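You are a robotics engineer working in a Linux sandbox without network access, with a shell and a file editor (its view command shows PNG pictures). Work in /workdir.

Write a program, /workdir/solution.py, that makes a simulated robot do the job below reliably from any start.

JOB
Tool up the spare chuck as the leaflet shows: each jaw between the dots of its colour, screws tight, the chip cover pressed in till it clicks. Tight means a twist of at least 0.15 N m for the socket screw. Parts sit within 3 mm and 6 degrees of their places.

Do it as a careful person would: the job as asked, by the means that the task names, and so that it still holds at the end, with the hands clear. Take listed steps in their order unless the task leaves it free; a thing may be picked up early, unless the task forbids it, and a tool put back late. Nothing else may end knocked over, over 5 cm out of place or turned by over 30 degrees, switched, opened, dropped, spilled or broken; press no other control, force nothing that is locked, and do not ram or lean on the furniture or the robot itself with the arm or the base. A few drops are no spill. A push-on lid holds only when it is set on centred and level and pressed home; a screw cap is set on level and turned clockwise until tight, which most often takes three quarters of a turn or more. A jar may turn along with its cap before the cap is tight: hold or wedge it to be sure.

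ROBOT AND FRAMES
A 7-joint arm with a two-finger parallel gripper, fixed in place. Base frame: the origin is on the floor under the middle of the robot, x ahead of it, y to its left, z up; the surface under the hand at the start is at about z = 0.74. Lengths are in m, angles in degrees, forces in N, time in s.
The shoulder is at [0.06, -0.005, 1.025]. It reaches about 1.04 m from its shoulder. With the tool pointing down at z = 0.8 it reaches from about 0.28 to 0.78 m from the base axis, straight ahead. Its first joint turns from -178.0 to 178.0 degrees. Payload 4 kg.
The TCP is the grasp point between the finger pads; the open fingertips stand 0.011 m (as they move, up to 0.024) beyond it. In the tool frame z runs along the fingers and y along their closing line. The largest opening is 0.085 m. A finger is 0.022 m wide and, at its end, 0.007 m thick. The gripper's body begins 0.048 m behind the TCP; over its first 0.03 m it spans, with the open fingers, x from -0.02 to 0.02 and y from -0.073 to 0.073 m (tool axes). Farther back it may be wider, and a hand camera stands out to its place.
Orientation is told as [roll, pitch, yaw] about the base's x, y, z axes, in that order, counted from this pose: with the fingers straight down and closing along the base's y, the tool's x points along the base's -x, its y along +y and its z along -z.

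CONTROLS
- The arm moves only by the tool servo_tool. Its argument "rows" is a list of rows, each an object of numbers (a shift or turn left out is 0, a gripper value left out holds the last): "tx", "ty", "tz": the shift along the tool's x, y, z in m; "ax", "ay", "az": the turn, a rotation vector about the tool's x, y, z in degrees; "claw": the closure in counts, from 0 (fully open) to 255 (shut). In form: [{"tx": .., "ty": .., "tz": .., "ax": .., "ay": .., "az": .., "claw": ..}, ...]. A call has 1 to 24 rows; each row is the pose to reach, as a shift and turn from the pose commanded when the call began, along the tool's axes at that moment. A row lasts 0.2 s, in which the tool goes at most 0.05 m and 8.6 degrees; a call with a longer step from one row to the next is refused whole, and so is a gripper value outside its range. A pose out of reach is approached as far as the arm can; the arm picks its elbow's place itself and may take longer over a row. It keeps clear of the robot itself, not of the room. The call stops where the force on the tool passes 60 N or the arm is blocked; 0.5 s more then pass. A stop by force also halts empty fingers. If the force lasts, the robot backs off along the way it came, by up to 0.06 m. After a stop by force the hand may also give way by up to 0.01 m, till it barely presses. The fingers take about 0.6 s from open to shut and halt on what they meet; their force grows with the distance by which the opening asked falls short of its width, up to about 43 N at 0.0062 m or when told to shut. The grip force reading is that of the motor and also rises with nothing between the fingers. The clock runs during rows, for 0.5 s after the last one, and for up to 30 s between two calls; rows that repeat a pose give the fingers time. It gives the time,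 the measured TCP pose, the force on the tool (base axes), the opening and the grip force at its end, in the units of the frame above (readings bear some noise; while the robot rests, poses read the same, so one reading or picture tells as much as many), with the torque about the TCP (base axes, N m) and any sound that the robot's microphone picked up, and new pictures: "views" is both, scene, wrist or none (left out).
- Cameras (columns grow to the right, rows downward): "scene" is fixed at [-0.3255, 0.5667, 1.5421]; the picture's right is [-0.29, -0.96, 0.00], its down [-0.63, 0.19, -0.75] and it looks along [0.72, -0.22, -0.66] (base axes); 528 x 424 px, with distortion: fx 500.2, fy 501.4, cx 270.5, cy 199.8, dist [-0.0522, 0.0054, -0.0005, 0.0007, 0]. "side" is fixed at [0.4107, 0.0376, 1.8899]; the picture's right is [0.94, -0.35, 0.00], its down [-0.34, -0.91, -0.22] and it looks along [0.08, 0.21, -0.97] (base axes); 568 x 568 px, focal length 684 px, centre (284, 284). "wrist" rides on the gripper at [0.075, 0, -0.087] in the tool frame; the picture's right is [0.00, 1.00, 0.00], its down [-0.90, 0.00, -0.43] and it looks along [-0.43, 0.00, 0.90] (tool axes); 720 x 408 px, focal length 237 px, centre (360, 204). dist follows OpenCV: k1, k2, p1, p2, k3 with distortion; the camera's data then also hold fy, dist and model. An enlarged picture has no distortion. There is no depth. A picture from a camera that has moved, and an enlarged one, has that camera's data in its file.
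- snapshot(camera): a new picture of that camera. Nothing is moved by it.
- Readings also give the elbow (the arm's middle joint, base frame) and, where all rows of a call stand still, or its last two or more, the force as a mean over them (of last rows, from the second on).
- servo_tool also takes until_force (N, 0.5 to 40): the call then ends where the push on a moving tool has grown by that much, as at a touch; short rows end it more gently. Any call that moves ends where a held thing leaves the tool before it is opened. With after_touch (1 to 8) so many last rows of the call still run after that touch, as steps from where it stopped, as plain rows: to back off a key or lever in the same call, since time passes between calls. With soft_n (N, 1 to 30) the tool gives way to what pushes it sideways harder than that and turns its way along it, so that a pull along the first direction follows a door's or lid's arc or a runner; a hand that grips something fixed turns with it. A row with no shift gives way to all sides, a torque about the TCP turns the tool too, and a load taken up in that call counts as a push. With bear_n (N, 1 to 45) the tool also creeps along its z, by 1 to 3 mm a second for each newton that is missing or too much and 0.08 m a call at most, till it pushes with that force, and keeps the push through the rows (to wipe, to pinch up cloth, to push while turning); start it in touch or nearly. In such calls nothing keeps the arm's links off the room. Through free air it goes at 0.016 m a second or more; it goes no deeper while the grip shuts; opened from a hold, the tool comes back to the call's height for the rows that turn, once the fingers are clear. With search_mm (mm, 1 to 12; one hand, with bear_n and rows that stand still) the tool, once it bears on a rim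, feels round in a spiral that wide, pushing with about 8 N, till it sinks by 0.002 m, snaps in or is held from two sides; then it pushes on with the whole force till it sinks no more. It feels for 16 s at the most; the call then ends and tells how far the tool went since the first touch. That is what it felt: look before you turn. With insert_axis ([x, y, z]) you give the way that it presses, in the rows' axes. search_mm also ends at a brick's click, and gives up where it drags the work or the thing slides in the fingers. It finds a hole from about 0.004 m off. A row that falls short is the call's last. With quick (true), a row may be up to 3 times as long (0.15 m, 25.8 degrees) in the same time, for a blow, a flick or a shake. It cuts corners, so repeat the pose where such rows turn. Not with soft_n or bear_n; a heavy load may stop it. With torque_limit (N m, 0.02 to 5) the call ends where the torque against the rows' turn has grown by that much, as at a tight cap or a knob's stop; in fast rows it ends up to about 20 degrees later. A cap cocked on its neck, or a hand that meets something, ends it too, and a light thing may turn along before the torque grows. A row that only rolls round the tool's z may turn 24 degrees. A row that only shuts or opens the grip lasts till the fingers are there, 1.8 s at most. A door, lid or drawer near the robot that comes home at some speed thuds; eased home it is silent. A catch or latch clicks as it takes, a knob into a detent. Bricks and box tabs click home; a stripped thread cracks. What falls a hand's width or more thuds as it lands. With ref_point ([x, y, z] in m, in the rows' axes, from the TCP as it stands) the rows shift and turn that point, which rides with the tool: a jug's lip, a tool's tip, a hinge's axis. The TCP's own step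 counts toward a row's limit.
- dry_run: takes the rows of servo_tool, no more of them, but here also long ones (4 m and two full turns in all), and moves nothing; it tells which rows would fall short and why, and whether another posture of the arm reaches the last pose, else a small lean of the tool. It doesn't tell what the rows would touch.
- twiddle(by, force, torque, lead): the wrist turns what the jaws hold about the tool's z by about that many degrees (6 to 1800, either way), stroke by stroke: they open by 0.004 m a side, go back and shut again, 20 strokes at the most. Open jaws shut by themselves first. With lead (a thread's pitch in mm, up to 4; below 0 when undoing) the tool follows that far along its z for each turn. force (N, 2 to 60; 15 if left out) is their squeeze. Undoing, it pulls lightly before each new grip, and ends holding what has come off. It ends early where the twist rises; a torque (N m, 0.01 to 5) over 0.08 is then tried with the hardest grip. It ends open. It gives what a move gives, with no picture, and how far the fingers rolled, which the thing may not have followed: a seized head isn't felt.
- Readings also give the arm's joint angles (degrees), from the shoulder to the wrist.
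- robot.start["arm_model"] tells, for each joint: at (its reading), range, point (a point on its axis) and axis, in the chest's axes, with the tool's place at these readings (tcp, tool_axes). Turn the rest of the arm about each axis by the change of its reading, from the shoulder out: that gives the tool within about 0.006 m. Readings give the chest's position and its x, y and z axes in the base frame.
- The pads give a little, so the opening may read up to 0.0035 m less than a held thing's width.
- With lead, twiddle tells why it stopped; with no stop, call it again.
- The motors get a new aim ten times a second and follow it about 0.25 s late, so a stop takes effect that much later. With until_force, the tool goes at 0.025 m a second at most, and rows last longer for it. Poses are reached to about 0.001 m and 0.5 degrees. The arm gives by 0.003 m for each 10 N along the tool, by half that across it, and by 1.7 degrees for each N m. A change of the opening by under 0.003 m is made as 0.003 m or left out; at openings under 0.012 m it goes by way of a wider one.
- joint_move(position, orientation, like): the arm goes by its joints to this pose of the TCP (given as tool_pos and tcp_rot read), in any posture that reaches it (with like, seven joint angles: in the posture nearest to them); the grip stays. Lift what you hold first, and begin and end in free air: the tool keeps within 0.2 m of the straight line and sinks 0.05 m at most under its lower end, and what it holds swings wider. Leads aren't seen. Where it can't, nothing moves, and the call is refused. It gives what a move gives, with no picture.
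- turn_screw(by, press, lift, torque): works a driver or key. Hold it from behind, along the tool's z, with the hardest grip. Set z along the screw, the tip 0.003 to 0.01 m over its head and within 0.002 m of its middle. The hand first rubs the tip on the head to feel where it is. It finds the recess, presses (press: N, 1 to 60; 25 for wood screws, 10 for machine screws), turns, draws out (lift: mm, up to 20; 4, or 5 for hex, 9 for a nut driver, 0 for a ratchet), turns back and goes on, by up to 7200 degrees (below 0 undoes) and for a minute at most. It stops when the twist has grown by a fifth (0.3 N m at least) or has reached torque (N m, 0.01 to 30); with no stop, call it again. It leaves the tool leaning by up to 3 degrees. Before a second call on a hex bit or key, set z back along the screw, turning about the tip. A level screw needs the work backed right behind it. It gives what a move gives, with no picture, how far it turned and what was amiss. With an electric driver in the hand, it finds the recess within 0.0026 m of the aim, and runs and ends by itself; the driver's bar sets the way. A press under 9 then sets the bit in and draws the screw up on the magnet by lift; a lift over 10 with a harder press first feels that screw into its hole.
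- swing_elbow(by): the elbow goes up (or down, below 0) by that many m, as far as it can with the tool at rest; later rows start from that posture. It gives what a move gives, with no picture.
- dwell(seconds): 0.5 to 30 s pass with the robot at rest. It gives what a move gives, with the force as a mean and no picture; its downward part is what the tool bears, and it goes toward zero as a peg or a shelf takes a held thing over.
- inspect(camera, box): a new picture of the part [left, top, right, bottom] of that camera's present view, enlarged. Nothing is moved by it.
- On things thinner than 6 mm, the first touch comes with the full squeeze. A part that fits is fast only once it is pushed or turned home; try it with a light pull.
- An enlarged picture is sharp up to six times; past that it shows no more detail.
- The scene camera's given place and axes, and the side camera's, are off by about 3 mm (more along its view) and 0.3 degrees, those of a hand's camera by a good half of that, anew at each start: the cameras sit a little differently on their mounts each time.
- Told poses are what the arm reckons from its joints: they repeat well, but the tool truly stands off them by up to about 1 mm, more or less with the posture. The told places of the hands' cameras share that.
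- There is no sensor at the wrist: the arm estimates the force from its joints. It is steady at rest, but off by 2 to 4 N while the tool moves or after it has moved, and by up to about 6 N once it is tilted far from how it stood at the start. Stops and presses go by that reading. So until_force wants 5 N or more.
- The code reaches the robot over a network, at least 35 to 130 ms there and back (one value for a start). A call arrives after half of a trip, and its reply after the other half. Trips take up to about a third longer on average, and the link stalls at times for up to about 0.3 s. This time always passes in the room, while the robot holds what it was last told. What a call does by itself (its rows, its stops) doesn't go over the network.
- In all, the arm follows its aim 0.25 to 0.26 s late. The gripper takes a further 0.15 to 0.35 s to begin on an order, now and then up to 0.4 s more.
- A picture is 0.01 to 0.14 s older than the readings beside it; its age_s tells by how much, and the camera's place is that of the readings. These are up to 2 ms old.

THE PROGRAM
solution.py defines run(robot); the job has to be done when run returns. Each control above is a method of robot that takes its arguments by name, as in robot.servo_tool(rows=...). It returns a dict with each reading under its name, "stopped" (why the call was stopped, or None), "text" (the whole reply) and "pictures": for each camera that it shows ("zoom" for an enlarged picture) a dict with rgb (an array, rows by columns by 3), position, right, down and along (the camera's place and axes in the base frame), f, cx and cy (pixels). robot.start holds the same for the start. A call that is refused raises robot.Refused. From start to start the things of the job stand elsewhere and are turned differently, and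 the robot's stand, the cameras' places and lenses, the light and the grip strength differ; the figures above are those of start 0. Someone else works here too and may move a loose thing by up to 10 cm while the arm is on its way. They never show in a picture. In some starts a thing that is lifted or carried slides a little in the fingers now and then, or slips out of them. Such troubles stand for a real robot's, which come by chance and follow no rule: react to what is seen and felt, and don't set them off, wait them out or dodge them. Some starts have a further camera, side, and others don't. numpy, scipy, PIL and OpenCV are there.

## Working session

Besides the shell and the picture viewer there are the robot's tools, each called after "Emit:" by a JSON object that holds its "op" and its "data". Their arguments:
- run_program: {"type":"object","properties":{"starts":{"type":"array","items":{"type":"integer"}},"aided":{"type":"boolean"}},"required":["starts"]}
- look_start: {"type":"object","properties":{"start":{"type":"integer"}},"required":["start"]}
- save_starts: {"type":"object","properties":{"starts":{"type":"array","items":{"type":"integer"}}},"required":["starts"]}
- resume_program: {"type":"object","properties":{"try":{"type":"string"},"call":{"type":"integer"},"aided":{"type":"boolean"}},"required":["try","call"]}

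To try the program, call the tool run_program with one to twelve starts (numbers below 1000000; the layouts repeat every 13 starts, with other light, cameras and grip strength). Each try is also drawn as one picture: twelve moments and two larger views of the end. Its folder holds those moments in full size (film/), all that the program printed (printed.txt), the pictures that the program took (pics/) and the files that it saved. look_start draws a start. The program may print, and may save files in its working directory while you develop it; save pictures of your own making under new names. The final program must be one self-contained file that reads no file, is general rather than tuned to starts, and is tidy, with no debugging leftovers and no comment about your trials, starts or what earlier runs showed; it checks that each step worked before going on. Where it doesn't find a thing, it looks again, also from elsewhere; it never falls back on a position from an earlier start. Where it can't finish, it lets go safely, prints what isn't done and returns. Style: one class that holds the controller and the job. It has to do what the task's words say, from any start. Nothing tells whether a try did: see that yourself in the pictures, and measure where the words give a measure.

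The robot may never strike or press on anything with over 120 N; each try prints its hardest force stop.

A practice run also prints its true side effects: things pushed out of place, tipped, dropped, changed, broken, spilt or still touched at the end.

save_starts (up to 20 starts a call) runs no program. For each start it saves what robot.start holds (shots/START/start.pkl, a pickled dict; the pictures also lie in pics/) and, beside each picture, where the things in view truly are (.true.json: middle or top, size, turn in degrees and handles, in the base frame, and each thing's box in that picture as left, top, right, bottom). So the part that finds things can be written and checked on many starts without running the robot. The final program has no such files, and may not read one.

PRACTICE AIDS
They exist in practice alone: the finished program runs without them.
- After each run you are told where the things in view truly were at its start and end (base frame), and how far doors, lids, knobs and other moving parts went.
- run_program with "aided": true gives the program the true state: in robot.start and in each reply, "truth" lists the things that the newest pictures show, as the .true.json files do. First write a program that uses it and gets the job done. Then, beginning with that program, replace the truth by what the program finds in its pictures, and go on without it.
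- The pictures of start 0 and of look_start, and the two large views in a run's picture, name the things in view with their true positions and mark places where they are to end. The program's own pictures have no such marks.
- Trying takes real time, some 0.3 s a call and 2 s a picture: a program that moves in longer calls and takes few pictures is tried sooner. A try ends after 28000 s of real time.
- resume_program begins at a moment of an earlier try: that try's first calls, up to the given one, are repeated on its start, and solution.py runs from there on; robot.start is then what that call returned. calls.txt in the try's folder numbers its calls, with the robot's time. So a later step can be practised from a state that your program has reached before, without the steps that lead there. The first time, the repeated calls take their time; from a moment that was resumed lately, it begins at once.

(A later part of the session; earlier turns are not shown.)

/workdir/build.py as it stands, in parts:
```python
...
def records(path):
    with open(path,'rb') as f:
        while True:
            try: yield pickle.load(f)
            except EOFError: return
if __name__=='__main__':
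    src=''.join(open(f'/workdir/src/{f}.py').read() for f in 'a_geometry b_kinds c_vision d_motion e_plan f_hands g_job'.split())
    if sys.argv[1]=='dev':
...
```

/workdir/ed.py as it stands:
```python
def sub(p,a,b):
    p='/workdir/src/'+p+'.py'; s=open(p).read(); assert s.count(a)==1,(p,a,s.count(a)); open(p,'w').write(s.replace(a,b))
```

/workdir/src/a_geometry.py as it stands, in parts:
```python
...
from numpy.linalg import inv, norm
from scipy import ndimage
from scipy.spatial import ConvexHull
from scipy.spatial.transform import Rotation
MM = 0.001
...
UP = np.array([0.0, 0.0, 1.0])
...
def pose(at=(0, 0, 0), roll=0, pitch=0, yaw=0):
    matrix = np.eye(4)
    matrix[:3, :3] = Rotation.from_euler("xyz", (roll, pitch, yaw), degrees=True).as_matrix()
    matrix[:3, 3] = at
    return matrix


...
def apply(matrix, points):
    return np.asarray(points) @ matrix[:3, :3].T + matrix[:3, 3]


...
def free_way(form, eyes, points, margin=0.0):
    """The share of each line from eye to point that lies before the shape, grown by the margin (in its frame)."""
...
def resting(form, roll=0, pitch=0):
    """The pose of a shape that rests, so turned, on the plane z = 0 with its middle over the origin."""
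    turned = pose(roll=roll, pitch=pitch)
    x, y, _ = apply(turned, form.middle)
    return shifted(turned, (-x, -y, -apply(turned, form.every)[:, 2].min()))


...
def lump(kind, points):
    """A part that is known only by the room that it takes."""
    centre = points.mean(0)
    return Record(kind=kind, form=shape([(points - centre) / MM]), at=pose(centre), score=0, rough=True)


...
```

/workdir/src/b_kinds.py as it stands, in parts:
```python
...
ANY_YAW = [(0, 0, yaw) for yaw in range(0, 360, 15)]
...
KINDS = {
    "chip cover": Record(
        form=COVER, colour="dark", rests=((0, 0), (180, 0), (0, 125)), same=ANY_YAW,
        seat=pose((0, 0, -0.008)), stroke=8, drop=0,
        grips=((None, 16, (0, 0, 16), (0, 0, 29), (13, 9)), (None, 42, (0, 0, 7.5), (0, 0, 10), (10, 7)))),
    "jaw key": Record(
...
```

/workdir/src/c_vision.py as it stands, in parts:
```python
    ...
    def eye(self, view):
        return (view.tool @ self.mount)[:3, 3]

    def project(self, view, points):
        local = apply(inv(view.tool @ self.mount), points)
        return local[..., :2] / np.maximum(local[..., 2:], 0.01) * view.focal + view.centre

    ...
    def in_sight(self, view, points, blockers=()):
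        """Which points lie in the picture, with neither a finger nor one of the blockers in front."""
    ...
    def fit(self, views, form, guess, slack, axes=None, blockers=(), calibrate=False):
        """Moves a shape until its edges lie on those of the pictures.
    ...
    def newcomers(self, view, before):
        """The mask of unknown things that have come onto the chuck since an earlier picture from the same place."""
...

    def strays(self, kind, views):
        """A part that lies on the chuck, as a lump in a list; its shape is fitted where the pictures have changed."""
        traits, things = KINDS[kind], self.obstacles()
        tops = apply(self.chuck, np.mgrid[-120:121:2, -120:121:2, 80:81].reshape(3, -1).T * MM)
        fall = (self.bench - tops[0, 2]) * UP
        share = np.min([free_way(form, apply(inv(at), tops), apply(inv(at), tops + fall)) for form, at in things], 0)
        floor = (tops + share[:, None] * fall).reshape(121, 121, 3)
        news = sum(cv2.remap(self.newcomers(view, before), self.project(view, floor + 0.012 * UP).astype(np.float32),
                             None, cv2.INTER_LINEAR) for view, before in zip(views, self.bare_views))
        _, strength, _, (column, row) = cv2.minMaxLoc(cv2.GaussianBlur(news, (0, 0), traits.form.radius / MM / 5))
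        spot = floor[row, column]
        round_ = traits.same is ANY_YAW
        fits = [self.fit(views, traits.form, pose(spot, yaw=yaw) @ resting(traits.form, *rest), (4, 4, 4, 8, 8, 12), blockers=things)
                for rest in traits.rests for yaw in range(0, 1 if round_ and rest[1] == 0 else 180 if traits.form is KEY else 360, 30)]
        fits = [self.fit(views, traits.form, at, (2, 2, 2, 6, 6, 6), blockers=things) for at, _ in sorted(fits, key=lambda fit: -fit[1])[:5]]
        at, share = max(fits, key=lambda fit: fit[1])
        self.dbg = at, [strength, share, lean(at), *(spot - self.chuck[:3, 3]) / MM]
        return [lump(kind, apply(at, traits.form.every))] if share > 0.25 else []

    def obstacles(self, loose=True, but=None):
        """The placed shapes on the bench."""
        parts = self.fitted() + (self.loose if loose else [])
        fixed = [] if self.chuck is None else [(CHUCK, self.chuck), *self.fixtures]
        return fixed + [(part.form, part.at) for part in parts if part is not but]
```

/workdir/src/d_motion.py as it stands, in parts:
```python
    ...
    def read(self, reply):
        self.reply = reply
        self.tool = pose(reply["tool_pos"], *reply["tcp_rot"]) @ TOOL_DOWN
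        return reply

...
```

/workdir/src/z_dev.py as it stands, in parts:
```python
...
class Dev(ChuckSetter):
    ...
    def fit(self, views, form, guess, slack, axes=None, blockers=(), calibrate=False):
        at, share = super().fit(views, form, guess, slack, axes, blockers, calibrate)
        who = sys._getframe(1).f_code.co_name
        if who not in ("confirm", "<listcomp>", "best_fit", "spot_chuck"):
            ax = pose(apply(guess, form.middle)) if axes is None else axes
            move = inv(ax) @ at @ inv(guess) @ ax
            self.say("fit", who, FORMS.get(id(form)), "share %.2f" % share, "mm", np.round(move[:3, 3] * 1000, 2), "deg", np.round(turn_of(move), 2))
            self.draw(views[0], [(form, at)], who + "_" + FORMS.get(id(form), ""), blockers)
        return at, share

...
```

```bash
cd /workdir && python3 - <<'EOF'
from ed import sub
s=open('src/c_vision.py').read()
a=s.index('    def strays('); b=s.index('    def obstacles(')
s=s[:a]+'''    def strays(self, kind, views):
        """A part that lies on or against the chuck, as a lump in a list: its shape is fitted where things are new."""
        form, things = KINDS[kind].form, self.obstacles()
        tops = apply(self.chuck, np.mgrid[-120:121:2, -120:121:2, 80:81].reshape(3, -1).T * MM)
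        fall = (self.bench - tops[0, 2]) * UP
        share = np.min([free_way(one, apply(inv(at), tops), apply(inv(at), tops + fall)) for one, at in things], 0)
        floor = (tops + share[:, None] * fall).reshape(121, 121, 3)
        news = sum(cv2.remap(self.newcomers(view, before), self.project(view, floor + 0.012 * UP).astype(np.float32),
                             None, cv2.INTER_LINEAR) for view, before in zip(views, self.bare_views))
        news, high = cv2.GaussianBlur(news, (0, 0), form.radius / MM / 5), floor[..., 2] > self.bench + 0.05
        spots = [floor[level][news[level].argmax()] for level in (high, ~high) if news[level].max() > 1.2]
        fits = [(pose(spot, yaw=yaw) @ resting(form, *rest), 0) for spot in spots for rest in KINDS[kind].rests
                for yaw in range(0, 1 if KINDS[kind].same is ANY_YAW and rest[1] == 0 else 360, 30)]
        for slack in ((4, 4, 4, 8, 8, 12), (3, 3, 4, 12, 12, 8), (2, 2, 2, 6, 6, 6)):
            fits = sorted((self.fit(views, form, at, slack, blockers=things) for at, _ in fits),
                          key=lambda fit: -fit[1])[:6]
        self.dbg = (fits or [(np.eye(4), 0)])[0][0], [news[high].max(), news[~high].max(), *(fit[1] for fit in fits[:1])]
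        return [lump(kind, apply(at, form.every)) for at, share in fits[:1] if share > 0.15]

'''+s[b:]
open('src/c_vision.py','w').write(s)
sub('a_geometry','from scipy import ndimage\n','')
sub('z_dev','if who not in ("confirm", "<listcomp>", "best_fit", "spot_chuck"):','if who not in ("confirm", "<listcomp>", "<genexpr>", "best_fit", "spot_chuck"):')
EOF
timeout 560 python3 t15.py '029*' | cut -c1-150;  python3 build.py dev notight 'drops=[1,3,4,6,7,9,10,12]'
```

```text
500 59 chip cover truth [] found [-127   62  -56] [0.22 3.81 0.57] 4.6s
500 186 jaw key truth [] [0.19 0.09] 0.6s
500 286 jaw key truth [([-56, -10, 6], 90)] found [-56 -10   5] [4.33 1.3  0.5 ] 7.3s
501 57 chip cover truth [([7, -35, 25], 0)] found [  7 -35  25] [4.85 0.27 0.61] 5.7s
501 140 jaw key truth [([5, 56, 6], 90)] found [ 4 55  6] [5.35 1.74 0.67] 8.0s
502 54 chip cover truth [([10, 56, 15], 0)] found [10 56 15] [5.16 2.68 0.65] 6.9s
502 89 chip cover truth [([9, 56, 15], 0)] found [ 9 56 16] [5.02 2.37 0.67] 6.7s
502 301 chip cover truth [([15, 53, 15], 0)] found [ 23  74 -45] [5.53 3.24 0.81] 6.1s
503 62 chip cover truth [([-55, -24, 15], 0)] found [-55 -24  15] [4.42 3.62 0.52] 6.6s
503 215 chip cover truth [([-54, -23, 15], 0)] found [-53 -23  15] [4.65 3.54 0.56] 6.6s
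504 58 chip cover truth [([14, 55, 20], 24)] found [ 22  75 -44] [5.27 4.32 0.41] 7.7s
504 93 chip cover truth [([13, 62, 19], 18)] found [14 62 20] [5.7  5.48 0.52] 7.5s
504 128 chip cover truth [([21, 65, 20], 21)] found [21 65 20] [5.6  5.48 0.52] 7.0s
504 165 chip cover truth [([26, 71, 20], 20)] found [26 71 19] [5.5  5.47 0.45] 6.4s
504 200 chip cover truth [] [0.02 0.03] 0.6s
504 344 jaw key truth [([-47, -32, 8], 0)] found [-46 -32   9] [5.33 1.94 0.59] 7.0s
505 79 chip cover truth [([70, 19, 15], 0)] found [71 19 14] [5.08 4.91 0.51] 5.4s
505 199 chip cover truth [([73, 22, 15], 0)] found [73 22 15] [5.01 4.97 0.53] 6.5s
505 237 chip cover truth [([74, 20, 15], 0)] found [75 20 15] [3.92 4.93 0.55] 8.3s
505 315 chip cover truth [] [0.09 0.1 ] 0.6s
505 398 jaw key truth [([-114, -21, -62], 0), ([-18, 32, 8], 0)] found [-18  32   8] [5.04 0.03 0.59] 6.7s
505 496 jaw key truth [([-18, 32, 8], 0)] found [-18  32   7] [5.06 0.12 0.54] 6.8s
507 60 chip cover truth [] [0.11 0.13] 0.6s
1769 lines
```

```bash
cd /workdir && python3 - <<'EOF'
from ed import sub
sub('c_vision','''        for slack in ((4, 4, 4, 8, 8, 12), (3, 3, 4, 12, 12, 8), (2, 2, 2, 6, 6, 6)):
            fits = sorted((self.fit(views, form, at, slack, blockers=things) for at, _ in fits),
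                          key=lambda fit: -fit[1])[:6]
''','''
        def merit(fit):
            return fit[1] * np.mean([self.in_sight(view, apply(fit[0], form.every), things) for view in views]) ** 0.5
        for slack in ((4, 4, 4, 8, 8, 12), (3, 3, 4, 12, 12, 8), (2, 2, 2, 6, 6, 6)):
            fits = sorted((self.fit(views, form, at, slack, blockers=things) for at, _ in fits), key=merit)[::-1][:6]
''')
EOF
timeout 560 python3 t15.py '029_start50[24]' | cut -c1-150;  python3 build.py dev notight 'drops=[1,3,4,6,7,9,10,12]'
```

```text
502 54 chip cover truth [([10, 56, 15], 0)] found [10 56 15] [5.16 2.68 0.65] 7.9s
502 89 chip cover truth [([9, 56, 15], 0)] found [ 9 56 16] [5.02 2.37 0.67] 8.2s
502 301 chip cover truth [([15, 53, 15], 0)] found [15 54 15] [5.53 3.24 0.66] 6.8s
504 58 chip cover truth [([14, 55, 20], 24)] found [18 51  9] [5.27 4.32 0.26] 7.3s
504 93 chip cover truth [([13, 62, 19], 18)] found [14 62 20] [5.7  5.48 0.52] 7.8s
504 128 chip cover truth [([21, 65, 20], 21)] found [21 65 20] [5.6  5.48 0.52] 7.1s
504 165 chip cover truth [([26, 71, 20], 20)] found [26 71 19] [5.5  5.47 0.45] 7.4s
504 200 chip cover truth [] [0.02 0.03] 0.6s
504 344 jaw key truth [([-47, -32, 8], 0)] found [-46 -32   9] [5.33 1.94 0.59] 8.5s
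1771 lines
```

Emit:
{"op": "run_program", "data": {"starts": [500,501,502,503,505,506], "aided": true}}

```text
start 500: the program ran to its end; ended at 1674 s after 919 calls; force stops 0; side effects: none; picture: runs/032_start500/film.png
truly, at the start (base frame, m): jaw key middle [0.603, 0.22, 0.748], turned 135.0 degrees; top jaw middle [0.463, -0.041, 0.758], turned 30.0 degrees; stop post middle [0.603, -0.33, 0.748], turned 165.0 degrees; jaw key middle [0.326, 0.077, 0.748], turned -90.0 degrees; top jaw middle [0.398, 0.048, 0.758], turned -26.0 degrees; stop post middle [0.352, -0.499, 0.765], turned 70.0 degrees; jaw key middle [0.343, -0.211, 0.748], turned 87.0 degrees; top jaw middle [0.516, 0.142, 0.758], turned -128.0 degrees; stop post middle [0.607, -0.616, 0.765], turned -114.0 degrees; socket screw middle [0.419, -0.303, 0.745], turned 121.0 degrees; socket screw middle [0.425, -0.448, 0.762], turned -88.0 degrees; socket screw middle [0.426, -0.5, 0.762], turned -88.0 degrees; chip cover middle [0.555, -0.064, 0.755], turned -93.0 degrees
truly, at the end (base frame, m): jaw key middle [0.55, -0.2, 0.821], turned 0.0 degrees; top jaw middle [0.563, -0.2, 0.838], turned 0.0 degrees; stop post middle [0.603, -0.33, 0.748], turned 165.0 degrees; jaw key middle [0.49, -0.235, 0.821], turned -120.0 degrees; top jaw middle [0.483, -0.154, 0.838], turned 120.0 degrees; stop post middle [0.352, -0.499, 0.765], turned 70.0 degrees; jaw key middle [0.49, -0.165, 0.821], turned 120.0 degrees; top jaw middle [0.483, -0.246, 0.838], turned -120.0 degrees; stop post middle [0.607, -0.616, 0.765], turned -114.0 degrees; socket screw middle [0.477, -0.257, 0.836], turned -17.0 degrees; socket screw middle [0.576, -0.2, 0.836], turned -74.0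 degrees; socket screw middle [0.398, -0.189, 0.745], turned 154.0 degrees; chip cover middle [0.51, -0.2, 0.817], turned -105.0 degrees; chuck parts holder middle [0.454, -0.447, 0.75], turned -88.0 degrees; t-handle hex key middle [0.629, -0.454, 0.803], turned -93.0 degrees; hex key holder middle [0.629, -0.455, 0.76], turned -93.0 degrees
solution.py:1208: UserWarning: Gimbal lock detected. Setting third angle to zero since it is not possible to uniquely determine all angles.
  return self.grip(plan)
solution.py:1371: UserWarning: Gimbal lock detected. Setting third angle to zero since it is not possible to uniquely determine all angles.
  self.set_down(place)
jaw key (red): dev drop
jaw key (blue): dev drop
jaw (red): dev drop
jaw (blue): dev drop
screw (red): dev drop
screw (blue): dev drop
screw (blue): the fingers did not get hold of it
screw (blue): the fingers did not get hold of it
screw (blue): the fingers did not get hold of it
screw (blue): the fingers did not get hold of it
screw (blue): the fingers did not get hold of it
screw (blue): the fingers did not get hold of it
screw (blue): the fingers did not get hold of it
screw (blue): the fingers did not get hold of it
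Not done: screw (blue), stop post (yellow), stop post (red), stop post (blue)
END 919 1674.1

start 501: the program ran to its end; ended at 984 s after 491 calls; force stops 0; side effects: none; picture: runs/032_start501/film.png
truly, at the start (base frame, m): jaw key middle [0.32, 0.24, 0.748], turned -131.0 degrees; top jaw middle [0.623, 0.397, 0.758], turned 6.0 degrees; stop post middle [0.594, 0.006, 0.765], turned 166.0 degrees; jaw key middle [0.503, 0.493, 0.748], turned 86.0 degrees; top jaw middle [0.478, 0.342, 0.758], turned -149.0 degrees; stop post middle [0.873, 0.184, 0.765], turned 17.0 degrees; jaw key middle [0.408, 0.408, 0.748], turned -9.0 degrees; top jaw middle [0.39, 0.466, 0.758], turned 66.0 degrees; stop post middle [0.566, 0.067, 0.765], turned -120.0 degrees; socket screw middle [0.511, 0.066, 0.745], turned -121.0 degrees; socket screw middle [0.687, -0.091, 0.762], turned -40.0 degrees; socket screw middle [0.727, -0.124, 0.762], turned -40.0 degrees; chip cover middle [0.56, 0.439, 0.755], turned -22.0 degrees
truly, at the end (base frame, m): jaw key middle [0.654, 0.181, 0.821], turned 105.0 degrees; top jaw middle [0.623, 0.397, 0.758], turned 6.0 degrees; stop post middle [0.594, 0.006, 0.765], turned 166.0 degrees; jaw key middle [0.634, 0.293, 0.818], turned 50.0 degrees; top jaw middle [0.478, 0.342, 0.758], turned -149.0 degrees; stop post middle [0.873, 0.184, 0.765], turned 17.0 degrees; jaw key middle [0.672, 0.248, 0.821], turned -135.0 degrees; top jaw middle [0.39, 0.466, 0.758], turned 66.0 degrees; stop post middle [0.566, 0.067, 0.765], turned -120.0 degrees; socket screw middle [0.511, 0.066, 0.745], turned -121.0 degrees; socket screw middle [0.687, -0.091, 0.762], turned -40.0 degrees; socket screw middle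 [0.727, -0.124, 0.762], turned -40.0 degrees; chip cover middle [0.643, 0.219, 0.817], turned -37.0 degrees; leaflet middle [0.932, 0.334, 0.873], turned -44.0 degrees; t-handle hex key middle [0.891, 0.059, 0.803], turned -53.0 degrees; hex key holder middle [0.891, 0.059, 0.76], turned -53.0 degrees
jaw key (red): it is no longer where it was
jaw key (red): dev drop
jaw key (blue): the fingers did not get hold of it
jaw key (blue): the fingers did not get hold of it
jaw key (blue): the fingers did not get hold of it
jaw key (blue): the fingers did not get hold of it
jaw key (blue): the fingers did not get hold of it
jaw key (blue): the fingers did not get hold of it
jaw key (blue): the fingers did not get hold of it
jaw key (blue): the fingers did not get hold of it
jaw key (blue): the fingers did not get hold of it
Not done: jaw key (blue), jaw (red), jaw (yellow), jaw (blue), screw (red), screw (yellow), screw (blue), stop post (yellow), stop post (red), stop po
END 491 983.5

start 502: the program ran to its end; ended at 1042 s after 567 calls; force stops 0; side effects: none; picture: runs/032_start502/film.png
truly, at the start (base frame, m): jaw key middle [0.663, -0.09, 0.748], turned 62.0 degrees; top jaw middle [0.587, -0.005, 0.758], turned 27.0 degrees; stop post middle [0.483, -0.439, 0.765], turned -172.0 degrees; jaw key middle [0.731, -0.107, 0.748], turned 82.0 degrees; top jaw middle [0.667, 0.001, 0.758], turned -6.0 degrees; stop post middle [0.496, -0.533, 0.765], turned 114.0 degrees; jaw key middle [0.798, -0.145, 0.748], turned 124.0 degrees; top jaw middle [0.724, 0.085, 0.758], turned -157.0 degrees; stop post middle [0.526, -0.177, 0.765], turned 173.0 degrees; socket screw middle [0.513, -0.352, 0.745], turned 176.0 degrees; socket screw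 middle [0.572, -0.453, 0.762], turned -91.0 degrees; socket screw middle [0.572, -0.505, 0.762], turned -91.0 degrees; chip cover middle [0.624, 0.078, 0.755], turned -61.0 degrees
truly, at the end (base frame, m): jaw key middle [0.64, -0.235, 0.821], turned 60.0 degrees; top jaw middle [0.713, -0.2, 0.838], turned 0.0 degrees; stop post middle [0.483, -0.439, 0.765], turned -172.0 degrees; jaw key middle [0.64, -0.165, 0.821], turned 120.0 degrees; top jaw middle [0.633, -0.154, 0.838], turned 120.0 degrees; stop post middle [0.496, -0.533, 0.765], turned 114.0 degrees; jaw key middle [0.7, -0.2, 0.821], turned 0.0 degrees; top jaw middle [0.634, -0.246, 0.838], turned -120.0 degrees; stop post middle [0.526, -0.177, 0.765], turned 173.0 degrees; socket screw middle [0.627, -0.257, 0.836], turned -118.0 degrees; socket screw middle [0.737, -0.126, 0.745], turned -120.0 degrees; socket screw middle [0.726, -0.2, 0.836], turned -76.0 degrees; chip cover middle [0.66, -0.2, 0.817], turned -91.0 degrees; t-handle hex key middle [0.737, -0.359, 0.803], turned -122.0 degrees; hex key holder middle [0.737, -0.359, 0.76], turned -122.0 degrees; chuck parts holder middle [0.602, -0.454, 0.75], turned -91.0 degrees
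solution.py:1208: UserWarning: Gimbal lock detected. Setting third angle to zero since it is not possible to uniquely determine all angles.
  return self.grip(plan)
solution.py:1371: UserWarning: Gimbal lock detected. Setting third angle to zero since it is not possible to uniquely determine all angles.
  self.set_down(place)
jaw key (red): dev drop
jaw key (blue): dev drop
jaw (red): dev drop
jaw (blue): dev drop
screw (red): dev drop
screw (blue): it cannot be taken as it lies
screw (blue): it cannot be taken as it lies
screw (blue): it cannot be taken as it lies
Not done: screw (blue), stop post (yellow), stop post (red), stop post (blue)
END 567 1042.0

start 503: the program ran to its end; ended at 422 s after 236 calls; force stops 0; side effects: none; picture: runs/032_start503/film.png
truly, at the start (base frame, m): jaw key middle [0.481, 0.083, 0.748], turned -168.0 degrees; top jaw middle [0.463, 0.379, 0.758], turned 53.0 degrees; stop post middle [0.542, 0.047, 0.765], turned -176.0 degrees; jaw key middle [0.442, 0.252, 0.748], turned 78.0 degrees; top jaw middle [0.297, 0.375, 0.758], turned 51.0 degrees; stop post middle [0.583, 0.135, 0.765], turned 32.0 degrees; jaw key middle [0.365, 0.258, 0.748], turned 143.0 degrees; top jaw middle [0.345, 0.639, 0.758], turned -168.0 degrees; stop post middle [0.655, 0.173, 0.765], turned 51.0 degrees; socket screw middle [0.655, 0.063, 0.762], turned -35.0 degrees; socket screw middle [0.697, 0.034, 0.762], turned -35.0 degrees; socket screw middle [0.74, 0.004, 0.762], turned -35.0 degrees; chip cover middle [0.372, 0.468, 0.755], turned -131.0 degrees; t-handle hex key middle [0.754, 0.204, 0.803], turned -32.0 degrees; chuck parts holder middle [0.714, 0.058, 0.75], turned -35.0 degrees
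truly, at the end (base frame, m): jaw key middle [0.601, 0.318, 0.821], turned -135.0 degrees; top jaw middle [0.463, 0.379, 0.758], turned 53.0 degrees; stop post middle [0.542, 0.047, 0.765], turned -176.0 degrees; jaw key middle [0.583, 0.251, 0.821], turned 105.0 degrees; top jaw middle [0.297, 0.375, 0.758], turned 51.0 degrees; stop post middle [0.583, 0.135, 0.765], turned 32.0 degrees; jaw key middle [0.603, 0.359, 0.818], turned 45.0 degrees; top jaw middle [0.345, 0.639, 0.758], turned -168.0 degrees; stop post middle [0.655, 0.173, 0.765], turned 51.0 degrees; socket screw middle [0.655, 0.063, 0.762], turned -35.0 degrees; socket screw middle [0.697, 0.034, 0.762], turned -35.0 degrees; socket screw middle [0.74, 0.004, 0.762], turned -35.0 degrees; chip cover middle [0.573, 0.29, 0.817], turned -162.0 degrees; t-handle hex key middle [0.754, 0.204, 0.803], turned -32.0 degrees; hex key holder middle [0.754, 0.204, 0.76], turned -32.0 degrees; leaflet middle [0.758, 0.551, 0.873], turned -51.0 degrees
jaw key (red): dev drop
jaw key (blue): it cannot be taken as it lies
jaw key (blue): it cannot be taken as it lies
jaw key (blue): it cannot be taken as it lies
Not done: jaw key (blue), jaw (red), jaw (yellow), jaw (blue), screw (red), screw (yellow), screw (blue), stop post (yellow), stop post (red), stop po
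END 236 422.0

start 505: the program ran to its end; ended at 1730 s after 903 calls; force stops 0; side effects: none; picture: runs/032_start505/film.png
truly, at the start (base frame, m): jaw key middle [0.424, 0.304, 0.748], turned 61.0 degrees; top jaw middle [0.419, 0.423, 0.758], turned 62.0 degrees; stop post middle [0.543, 0.476, 0.765], turned 150.0 degrees; jaw key middle [0.594, 0.453, 0.748], turned -68.0 degrees; top jaw middle [0.369, 0.496, 0.758], turned -146.0 degrees; stop post middle [0.557, 0.459, 0.748], turned 170.0 degrees; jaw key middle [0.33, 0.291, 0.748], turned 51.0 degrees; top jaw middle [0.26, 0.49, 0.758], turned 70.0 degrees; stop post middle [0.404, 0.235, 0.765], turned -172.0 degrees; socket screw middle [0.46, 0.14, 0.745], turned 127.0 degrees; socket screw middle [0.621, 0.082, 0.762], turned -46.0 degrees; socket screw middle [0.657, 0.045, 0.762], turned -46.0 degrees; chip cover middle [0.519, 0.562, 0.755], turned -53.0 degrees; chuck parts holder middle [0.643, 0.103, 0.75], turned -46.0 degrees; t-handle hex key middle [0.736, 0.252, 0.803], turned -66.0 degrees; hex key holder middle [0.736, 0.252, 0.76], turned -66.0 degrees
truly, at the end (base frame, m): jaw key middle [0.548, 0.287, 0.821], turned 105.0 degrees; top jaw middle [0.152, 0.507, 0.767], turned -104.0 degrees; stop post middle [0.543, 0.476, 0.765], turned 150.0 degrees; jaw key middle [0.566, 0.353, 0.821], turned -135.0 degrees; top jaw middle [0.369, 0.496, 0.758], turned -146.0 degrees; stop post middle [0.557, 0.459, 0.748], turned 170.0 degrees; jaw key middle [0.499, 0.335, 0.821], turned 165.0 degrees; top jaw middle [0.26, 0.49, 0.758], turned 70.0 degrees; stop post middle [0.404, 0.235, 0.765], turned -172.0 degrees; socket screw middle [0.46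, 0.14, 0.745], turned 127.0 degrees; socket screw middle [0.621, 0.082, 0.762], turned -46.0 degrees; socket screw middle [0.657, 0.045, 0.762], turned -46.0 degrees; chip cover middle [0.537, 0.325, 0.817], turned -68.0 degrees
jaw key (red): it is no longer where it was
jaw key (red): dev drop
jaw key (blue): dev drop
jaw (red): dev drop
jaw (red): it slipped out of the fingers
jaw (red): it could not be brought into a handy position
jaw (red): it could not be brought into a handy position
jaw (red): it could not be brought into a handy position
jaw (red): the fingers did not get hold of it
jaw (red): the fingers do not get round it
jaw (red): it could not be seen well enough to take it
jaw (red): it could not be seen well enough to take it
Not done: jaw (red), jaw (yellow), jaw (blue), screw (red), screw (yellow), screw (blue), stop post (yellow), stop post (red), stop post (blue)
END 903 1730.0

start 506: the program ran to its end; ended at 1389 s after 783 calls; force stops 0; side effects: stop post on the floor; picture: runs/032_start506/film.png
truly, at the start (base frame, m): jaw key middle [0.287, 0.375, 0.748], turned -135.0 degrees; top jaw middle [0.396, 0.212, 0.758], turned 74.0 degrees; stop post middle [0.501, -0.022, 0.765], turned 61.0 degrees; jaw key middle [0.509, 0.035, 0.748], turned -75.0 degrees; top jaw middle [0.56, 0.351, 0.758], turned 77.0 degrees; stop post middle [0.729, 0.038, 0.765], turned 61.0 degrees; jaw key middle [0.26, 0.229, 0.748], turned -89.0 degrees; top jaw middle [0.351, 0.296, 0.758], turned -95.0 degrees; stop post middle [0.863, -0.164, 0.765], turned 42.0 degrees; socket screw middle [0.75, 0.083, 0.745], turned 43.0 degrees; socket screw middle [0.697, -0.099, 0.762], turned -46.0 degrees; socket screw middle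 [0.733, -0.136, 0.762], turned -46.0 degrees; chip cover middle [0.526, 0.274, 0.755], turned -48.0 degrees; chuck parts holder middle [0.719, -0.078, 0.75], turned -46.0 degrees
truly, at the end (base frame, m): jaw key middle [0.636, 0.212, 0.821], turned -135.0 degrees; top jaw middle [0.646, 0.221, 0.838], turned 45.0 degrees; stop post middle [0.81, 0.32, 0.008], turned 137.0 degrees; jaw key middle [0.57, 0.194, 0.821], turned 165.0 degrees; top jaw middle [0.557, 0.198, 0.838], turned 165.0 degrees; stop post middle [0.729, 0.038, 0.765], turned 61.0 degrees; jaw key middle [0.619, 0.145, 0.821], turned -75.0 degrees; top jaw middle [0.622, 0.132, 0.838], turned -75.0 degrees; stop post middle [0.863, -0.164, 0.765], turned 42.0 degrees; socket screw middle [0.625, 0.12, 0.836], turned -93.0 degrees; socket screw middle [0.655, 0.23, 0.836], turned -77.0 degrees; socket screw middle [0.639, 0.154, 0.826], turned -20.0 degrees; chip cover middle [0.608, 0.184, 0.817], turned -48.0 degrees; t-handle hex key middle [0.864, 0.04, 0.803], turned -34.0 degrees; hex key holder middle [0.864, 0.04, 0.76], turned -34.0 degrees; leaflet middle [0.795, 0.435, 0.873], turned -48.0 degrees
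solution.py:1208: UserWarning: Gimbal lock detected. Setting third angle to zero since it is not possible to uniquely determine all angles.
  return self.grip(plan)
solution.py:1371: UserWarning: Gimbal lock detected. Setting third angle to zero since it is not possible to uniquely determine all angles.
  self.set_down(place)
solution.py:1542: UserWarning: Gimbal lock detected. Setting third angle to zero since it is not possible to uniquely determine all angles.
  self.set_down(self.held.at)
jaw key (red): dev drop
jaw key (red): it is no longer where it was
jaw key (blue): dev drop
jaw (red): dev drop
jaw (red): the fingers do not get round it
jaw (blue): dev drop
jaw (blue): it does not go in
screw (red): dev drop
screw (blue): it cannot be taken as it lies
screw (blue): it cannot be taken as it lies
screw (blue): it cannot be taken as it lies
Not done: screw (blue), stop post (yellow), stop post (red), stop post (blue)
END 783 1388.6
```

```bash
cd /workdir && cat > tl.py <<'EOF'
# timeline of one true thing: tl.py run name
import sys,glob,numpy as np
from build import records
d=glob.glob('runs/'+sys.argv[1])[0]; seen=[]
for e in records(d+'/views.pkl'):
    for t in e['truth']:
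        if sys.argv[2] in t['name'] and not any(np.allclose(t['centre'],c,atol=.0025) for c in seen):
            seen.append(t['centre']); print(e['n'],t['centre'],t.get('tilt'),e['who'][-3:])
EOF
python3 tl.py '032*506' post; echo; grep -nE "STOP" runs/032_start506/trace.txt | cut -c1-210 | head; echo; grep -E "strays|rescue|FAIL grip" runs/032_start501/out.txt | sed -n 1,9p | cut -c1-190;  python3 tl.py '032*501' "jaw key" | tail -4;  grep -E "strays|rescue|FAIL grip|< choose" runs/032_start500/out.txt | tail -4 | cut -c1-190; python3 tl.py '032*500' "screw" | tail -3
```

```text
5 [0.501, -0.022, 0.765] 0 ['work', 'survey', 'sweep']
5 [0.729, 0.038, 0.765] 0 ['work', 'survey', 'sweep']
5 [0.863, -0.164, 0.765] 0 ['work', 'survey', 'sweep']
424 [0.81, 0.32, 0.008] 90 ['audit', 'circle_chuck', 'look']

48:48 servo_tool {'rows': 4, 'until_force': 8} t 79.1 [0.6084 0.1833 0.8434] [  0.4   0.1 -45. ] F [2.6, 1.5, 3.5] Tz -0.01 op 0.016 g 25.7 STOP stopped in row 4: the force on the tool changed by as much as was
148:148 servo_tool {'rows': 4, 'until_force': 8} t 243.8 [0.6186 0.145  0.8514] [  0.4  -6.8 -75.1] F [2.1, 1.0, 3.9] Tz 0.19 op 0.02 g 25.6 STOP stopped in row 4: the force on the tool changed by as much as wa
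150:150 servo_tool {'rows': 3, 'until_force': 8} t 245.3 [0.6186 0.1449 0.8514] [  0.4  -6.8 -75.1] F [1.4, 0.2, 2.0] Tz 0.13 op 0.02 g 26.0 STOP stopped in row 3: the force on the tool changed by as much as wa
152:152 servo_tool {'rows': 3, 'bear_n': 10, 'search_mm': 4} t 248.0 [0.6183 0.1444 0.8463] [  0.6  -6.9 -75.2] F [1.8, -0.4, 1.5] Tz 0.1 op 0.02 g 25.9 STOP stopped in row 3: it sank and bears again, or is hel
166:166 servo_tool {'rows': 4, 'until_force': 6} t 272.1 [0.3374 0.4462 0.7701] [ 0.   0.  -0.1] F [1.4, 1.5, 1.5] Tz 0.18 op 0.012 g 25.8 STOP stopped in row 4: the force on the tool changed by as much as was 
312:312 servo_tool {'rows': 8, 'until_force': 12} t 558.3 [0.5719 0.2264 0.8764] [  -0.2   -0.5 -105.3] F [0.5, 0.4, 2.8] Tz 0.22 op 0.0484 g 0.2 STOP stopped in row 6: the force on the tool changed by as much 
404:404 servo_tool {'rows': 5, 'until_force': 8} t 735.2 [0.6199 0.1414 0.862 ] [ -0.1   0.7 -75.3] F [0.3, 2.9, 3.5] Tz 0.13 op 0.03 g 26.4 STOP stopped in row 4: the force on the tool changed by as much as wa
487:487 servo_tool {'rows': 6, 'until_force': 8} t 886.1 [0.5847 0.1891 0.8631] [  0.8  31.9 -14.6] F [4.4, 1.5, 1.9] Tz 0.22 op 0.03 g 25.9 STOP stopped in row 5: the force on the tool changed by as much as wa
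489:489 servo_tool {'rows': 3, 'until_force': 8} t 887.6 [0.5847 0.1892 0.8631] [  0.8  31.8 -14.5] F [2.6, 1.5, 2.1] Tz 0.23 op 0.03 g 25.7 STOP stopped in row 3: the force on the tool changed by as much as wa
497:497 servo_tool {'rows': 5, 'until_force': 8} t 894.7 [0.5822 0.1895 0.8716] [  0.2  32.4 -15.3] F [1.6, 1.1, 1.6] Tz -0.06 op 0.03 g 25.8 STOP stopped in row 3: the force on the tool changed by as much as w

  60   88.7    ! FAIL grip RuntimeError('it is no longer where it was')
 154  247.1      > rescue jaw key@[0.6339 0.3331 0.7479]/l0/s0.00
 154  247.1      > rescue jaw key@[0.6152 0.3272 0.7479]/l0/s0.00
 154  247.1      < rescue plan(jaw key@[0.6152 0.3272 0.7479]/l0/s0.00 cost 82 tilt 0 open 0.035 tool <[0.6152 0.3272 0.7654] [180.   0. 105.]>) cpu 1.5
 161  282.0    ! FAIL grip RuntimeError('the fingers did not get hold of it')
 188  327.5      > rescue jaw key@[0.6343 0.3325 0.7479]/l0/s0.00
 188  327.5      > rescue jaw key@[0.6193 0.3282 0.7479]/l0/s0.00
 188  327.5      < rescue plan(jaw key@[0.6193 0.3282 0.7479]/l0/s0.00 cost 104 tilt 22 open 0.033 tool <[0.617  0.3369 0.7678] [180.  22. 105.]>) cpu 1.6
 195  367.1    ! FAIL grip RuntimeError('the fingers did not get hold of it')
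125 [0.672, 0.248, 0.826] 1 ['is_down', 'measure_hold', 'look']
134 [0.672, 0.248, 0.821] 0 ['fit_part', 'sits', 'look']
145 [0.654, 0.18, 0.846] 0 ['insert', 'measure_hold', 'look']
154 [0.654, 0.181, 0.821] 0 ['fit_part', 'sits', 'look']
 909 1646.2      > rescue screw@[ 0.3988 -0.1879  0.7469]/l0/s0.00
 909 1646.2      < rescue plan(screw@[ 0.3988 -0.1879  0.7469]/l0/s0.00 cost 230 tilt 32 open 0.030 tool <[ 0.391  -0.1913  0.7751] [ 180.   32. -150.]>) cpu 1.1
 909 1646.2    < choose plan(screw@[ 0.3988 -0.1879  0.7469]/l0/s0.00 cost 230 tilt 32 open 0.030 tool <[ 0.391  -0.1913  0.7751] [ 180.   32. -150.]>) cpu 7.8
 918 1672.7    ! FAIL grip RuntimeError('the fingers did not get hold of it')
554 [0.477, -0.257, 0.836] 0 ['fit_part', 'sits', 'look']
584 [0.438, 0.183, 0.756] 0 ['<lambda>', 'circle_point', 'look']
605 [0.398, -0.189, 0.745] 82 ['audit', 'circle_chuck', 'look']
```

```bash
cd /workdir && python3 - <<'EOF'
import numpy as np
from build import records
for e in records('runs/032_start506/views.pkl'):
    for t in e['truth']:
        if 'post' in t['name'] and np.allclose(t['centre'],[.501,-.022,.765],atol=.01): last=e['n']
print('last seen standing',last)
EOF
python3 tl.py '032*506' "top jaw" | tail -12; awk '$1>=395 && $1<=425' runs/032_start506/trace.txt | grep -v inspect | cut -c1-150 | head -22
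```

```text
last seen standing 415
410 [0.622, 0.132, 0.838] 0 ['fit_part', 'sits', 'look']
424 [0.518, 0.017, 0.754] 150 ['audit', 'circle_chuck', 'look']
464 [0.432, 0.295, 0.791] 90 ['set_down', 'measure_hold', 'look']
471 [0.433, 0.294, 0.767] 90 ['fit_part', 'fetch', 'look']
481 [0.557, 0.198, 0.857] 0 ['insert', 'measure_hold', 'look']
488 [0.558, 0.197, 0.84] 4 ['is_down', 'measure_hold', 'look']
498 [0.555, 0.197, 0.849] 4 ['is_down', 'measure_hold', 'look']
522 [0.433, 0.29, 0.791] 85 ['set_down', 'measure_hold', 'look']
529 [0.434, 0.268, 0.754] 150 ['audit', 'circle_chuck', 'look']
562 [0.514, 0.429, 0.793] 91 ['set_down', 'measure_hold', 'look']
570 [0.515, 0.429, 0.767] 90 ['fit_part', 'fetch', 'look']
612 [0.558, 0.198, 0.865] 0 ['insert', 'measure_hold', 'look']
395 servo_tool {'rows': 1} t 723.0 [0.3517 0.3054 0.7749] [  0.    0.2 -94.7] F [0.3, 3.0, 4.3] Tz 0.17 op 0.03 g 25.6  mean force: [0.03, 2.84, 4.11]
396 servo_tool {'rows': 4} t 724.3 [0.3519 0.3052 0.8094] [  0.    0.2 -94.7] F [1.9, 1.9, 0.2] Tz 0.05 op 0.03 g 25.4   q [ 58  35  16 110 -16  37  5
397 servo_tool {'rows': 21} t 729.1 [0.5604 0.1265 0.8822] [  0.2  -0.2 -75.4] F [0.0, -1.9, 1.2] Tz 0.09 op 0.03 g 25.7   q [ 23  37  15  87 -10  58 
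398 servo_tool {'rows': 4} t 730.5 [0.6188 0.1414 0.8829] [  0.3  -0.2 -75.3] F [1.0, 1.1, -1.3] Tz 0.07 op 0.03 g 25.4   q [ 21  44  14  72 -10  65  
401 servo_tool {'rows': 2} t 731.8 [0.6193 0.1433 0.8708] [ -0.1   0.7 -75.4] F [-1.4, 1.2, -1.2] Tz 0.15 op 0.03 g 25.3   q [ 21  45  13  72 -11  64 
402 servo_tool {'rows': 2} t 732.8 [0.6189 0.1423 0.8697] [ -0.1   0.7 -75.4] F [-0.8, 2.1, 0.8] Tz 0.15 op 0.03 g 25.2   q [ 20  45  13  72 -11  64  
403 servo_tool {'rows': 2} t 733.9 [0.6207 0.1419 0.8667] [ -0.1   0.7 -75.3] F [2.0, 1.7, 0.7] Tz 0.11 op 0.03 g 25.7   q [ 21  46  14  72 -12  64  9
404 servo_tool {'rows': 5, 'until_force': 8} t 735.2 [0.6199 0.1414 0.862 ] [ -0.1   0.7 -75.3] F [0.3, 2.9, 3.5] Tz 0.13 op 0.03 g 26.4 STOP stopped 
406 servo_tool {'rows': 3, 'until_force': 8} t 736.6 [0.6199 0.1413 0.855 ] [ -0.1   0.7 -75.3] F [0.7, 0.3, 1.0] Tz 0.21 op 0.03 g 25.8   q [ 21  46 
407 servo_tool {'rows': 1} t 737.7 [0.6197 0.1411 0.8539] [ -0.1   0.7 -75.3] F [2.1, 0.6, 0.9] Tz 0.18 op 0.0356 g 0.1  mean force: [1.5, 0.42, 1.19]
408 servo_tool {'rows': 4} t 739.1 [0.6204 0.1415 0.8948] [  0.    0.7 -75.3] F [1.0, 0.4, 1.7] Tz 0.07 op 0.0356 g 0.0   q [ 21  44  14  70 -11  67  
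409 servo_tool {'rows': 4} t 740.9 [0.6243 0.123  0.9385] [ -0.3   0.2 -75.2] F [0.5, 1.0, 0.3] Tz 0.02 op 0.0848 g 0.1  mean force: [0.44, 1.15, 0.48
411 servo_tool {'rows': 8} t 743.3 [0.5573 0.3422 0.8533] [  -0.1    0.1 -103.3] F [-0.4, 3.0, 3.4] Tz 0.12 op 0.0424 g 0.1  mean force: [0.25, 1.77, 
413 servo_tool {'rows': 2} t 744.8 [0.5577 0.3429 0.8392] [  -0.1   -0.3 -103.2] F [1.4, -0.5, 0.3] Tz 0.07 op 0.0424 g 0.1   q [ 44  52  21  67 -18  
414 servo_tool {'rows': 8, 'until_force': 12} t 746.9 [0.5574 0.3418 0.8039] [   0.4    0.2 -103.7] F [2.5, 2.9, 2.5] Tz 0.13 op 0.0424 g 0.1   q [ 44
416 servo_tool {'rows': 7, 'until_force': 12} t 749.0 [0.5573 0.3422 0.7741] [  -0.1    0.1 -103.7] F [0.6, 0.1, -0.3] Tz 0.25 op 0.0424 g 0.1   q [ 4
417 servo_tool {'rows': 1} t 750.1 [0.5575 0.3423 0.7746] [  -0.1   -0.2 -103.6] F [1.5, 1.2, 1.4] Tz 0.23 op 0.03 g 25.9  mean force: [1.26, 0.88, 0.
418 servo_tool {'rows': 4} t 751.5 [0.5577 0.3424 0.8094] [  -0.1   -0.2 -103.6] F [-0.6, 1.2, 1.0] Tz -0.01 op 0.03 g 25.5   q [ 44  53  19  68 -17  
419 servo_tool {'rows': 19} t 756.0 [0.6204 0.118  0.9029] [ -0.1   0.  -15.1] F [-0.4, 0.1, -0.1] Tz 0.13 op 0.03 g 25.8   q [ 12  42   1  71   0  67
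420 servo_tool {'rows': 1} t 757.1 [0.6203 0.118  0.9029] [ -0.1   0.  -15.1] F [-0.6, 0.7, 1.7] Tz 0.11 op 0.0428 g 0.2  mean force: [-0.68, 0.33, 1.
421 servo_tool {'rows': 4} t 758.5 [0.6212 0.1183 0.9326] [ -0.1   0.  -15.2] F [1.9, 0.4, -2.2] Tz 0.0 op 0.0428 g 0.1  heard: thud q [ 12  41   0  6
422 servo_tool {'rows': 21} t 763.3 [0.6372 0.1762 0.9202] [  -0.2   -0.1 -179.1] F [0.8, 1.2, 0.9] Tz 0.05 op 0.0848 g 0.1  heard: thud, thud q [ 33 
```

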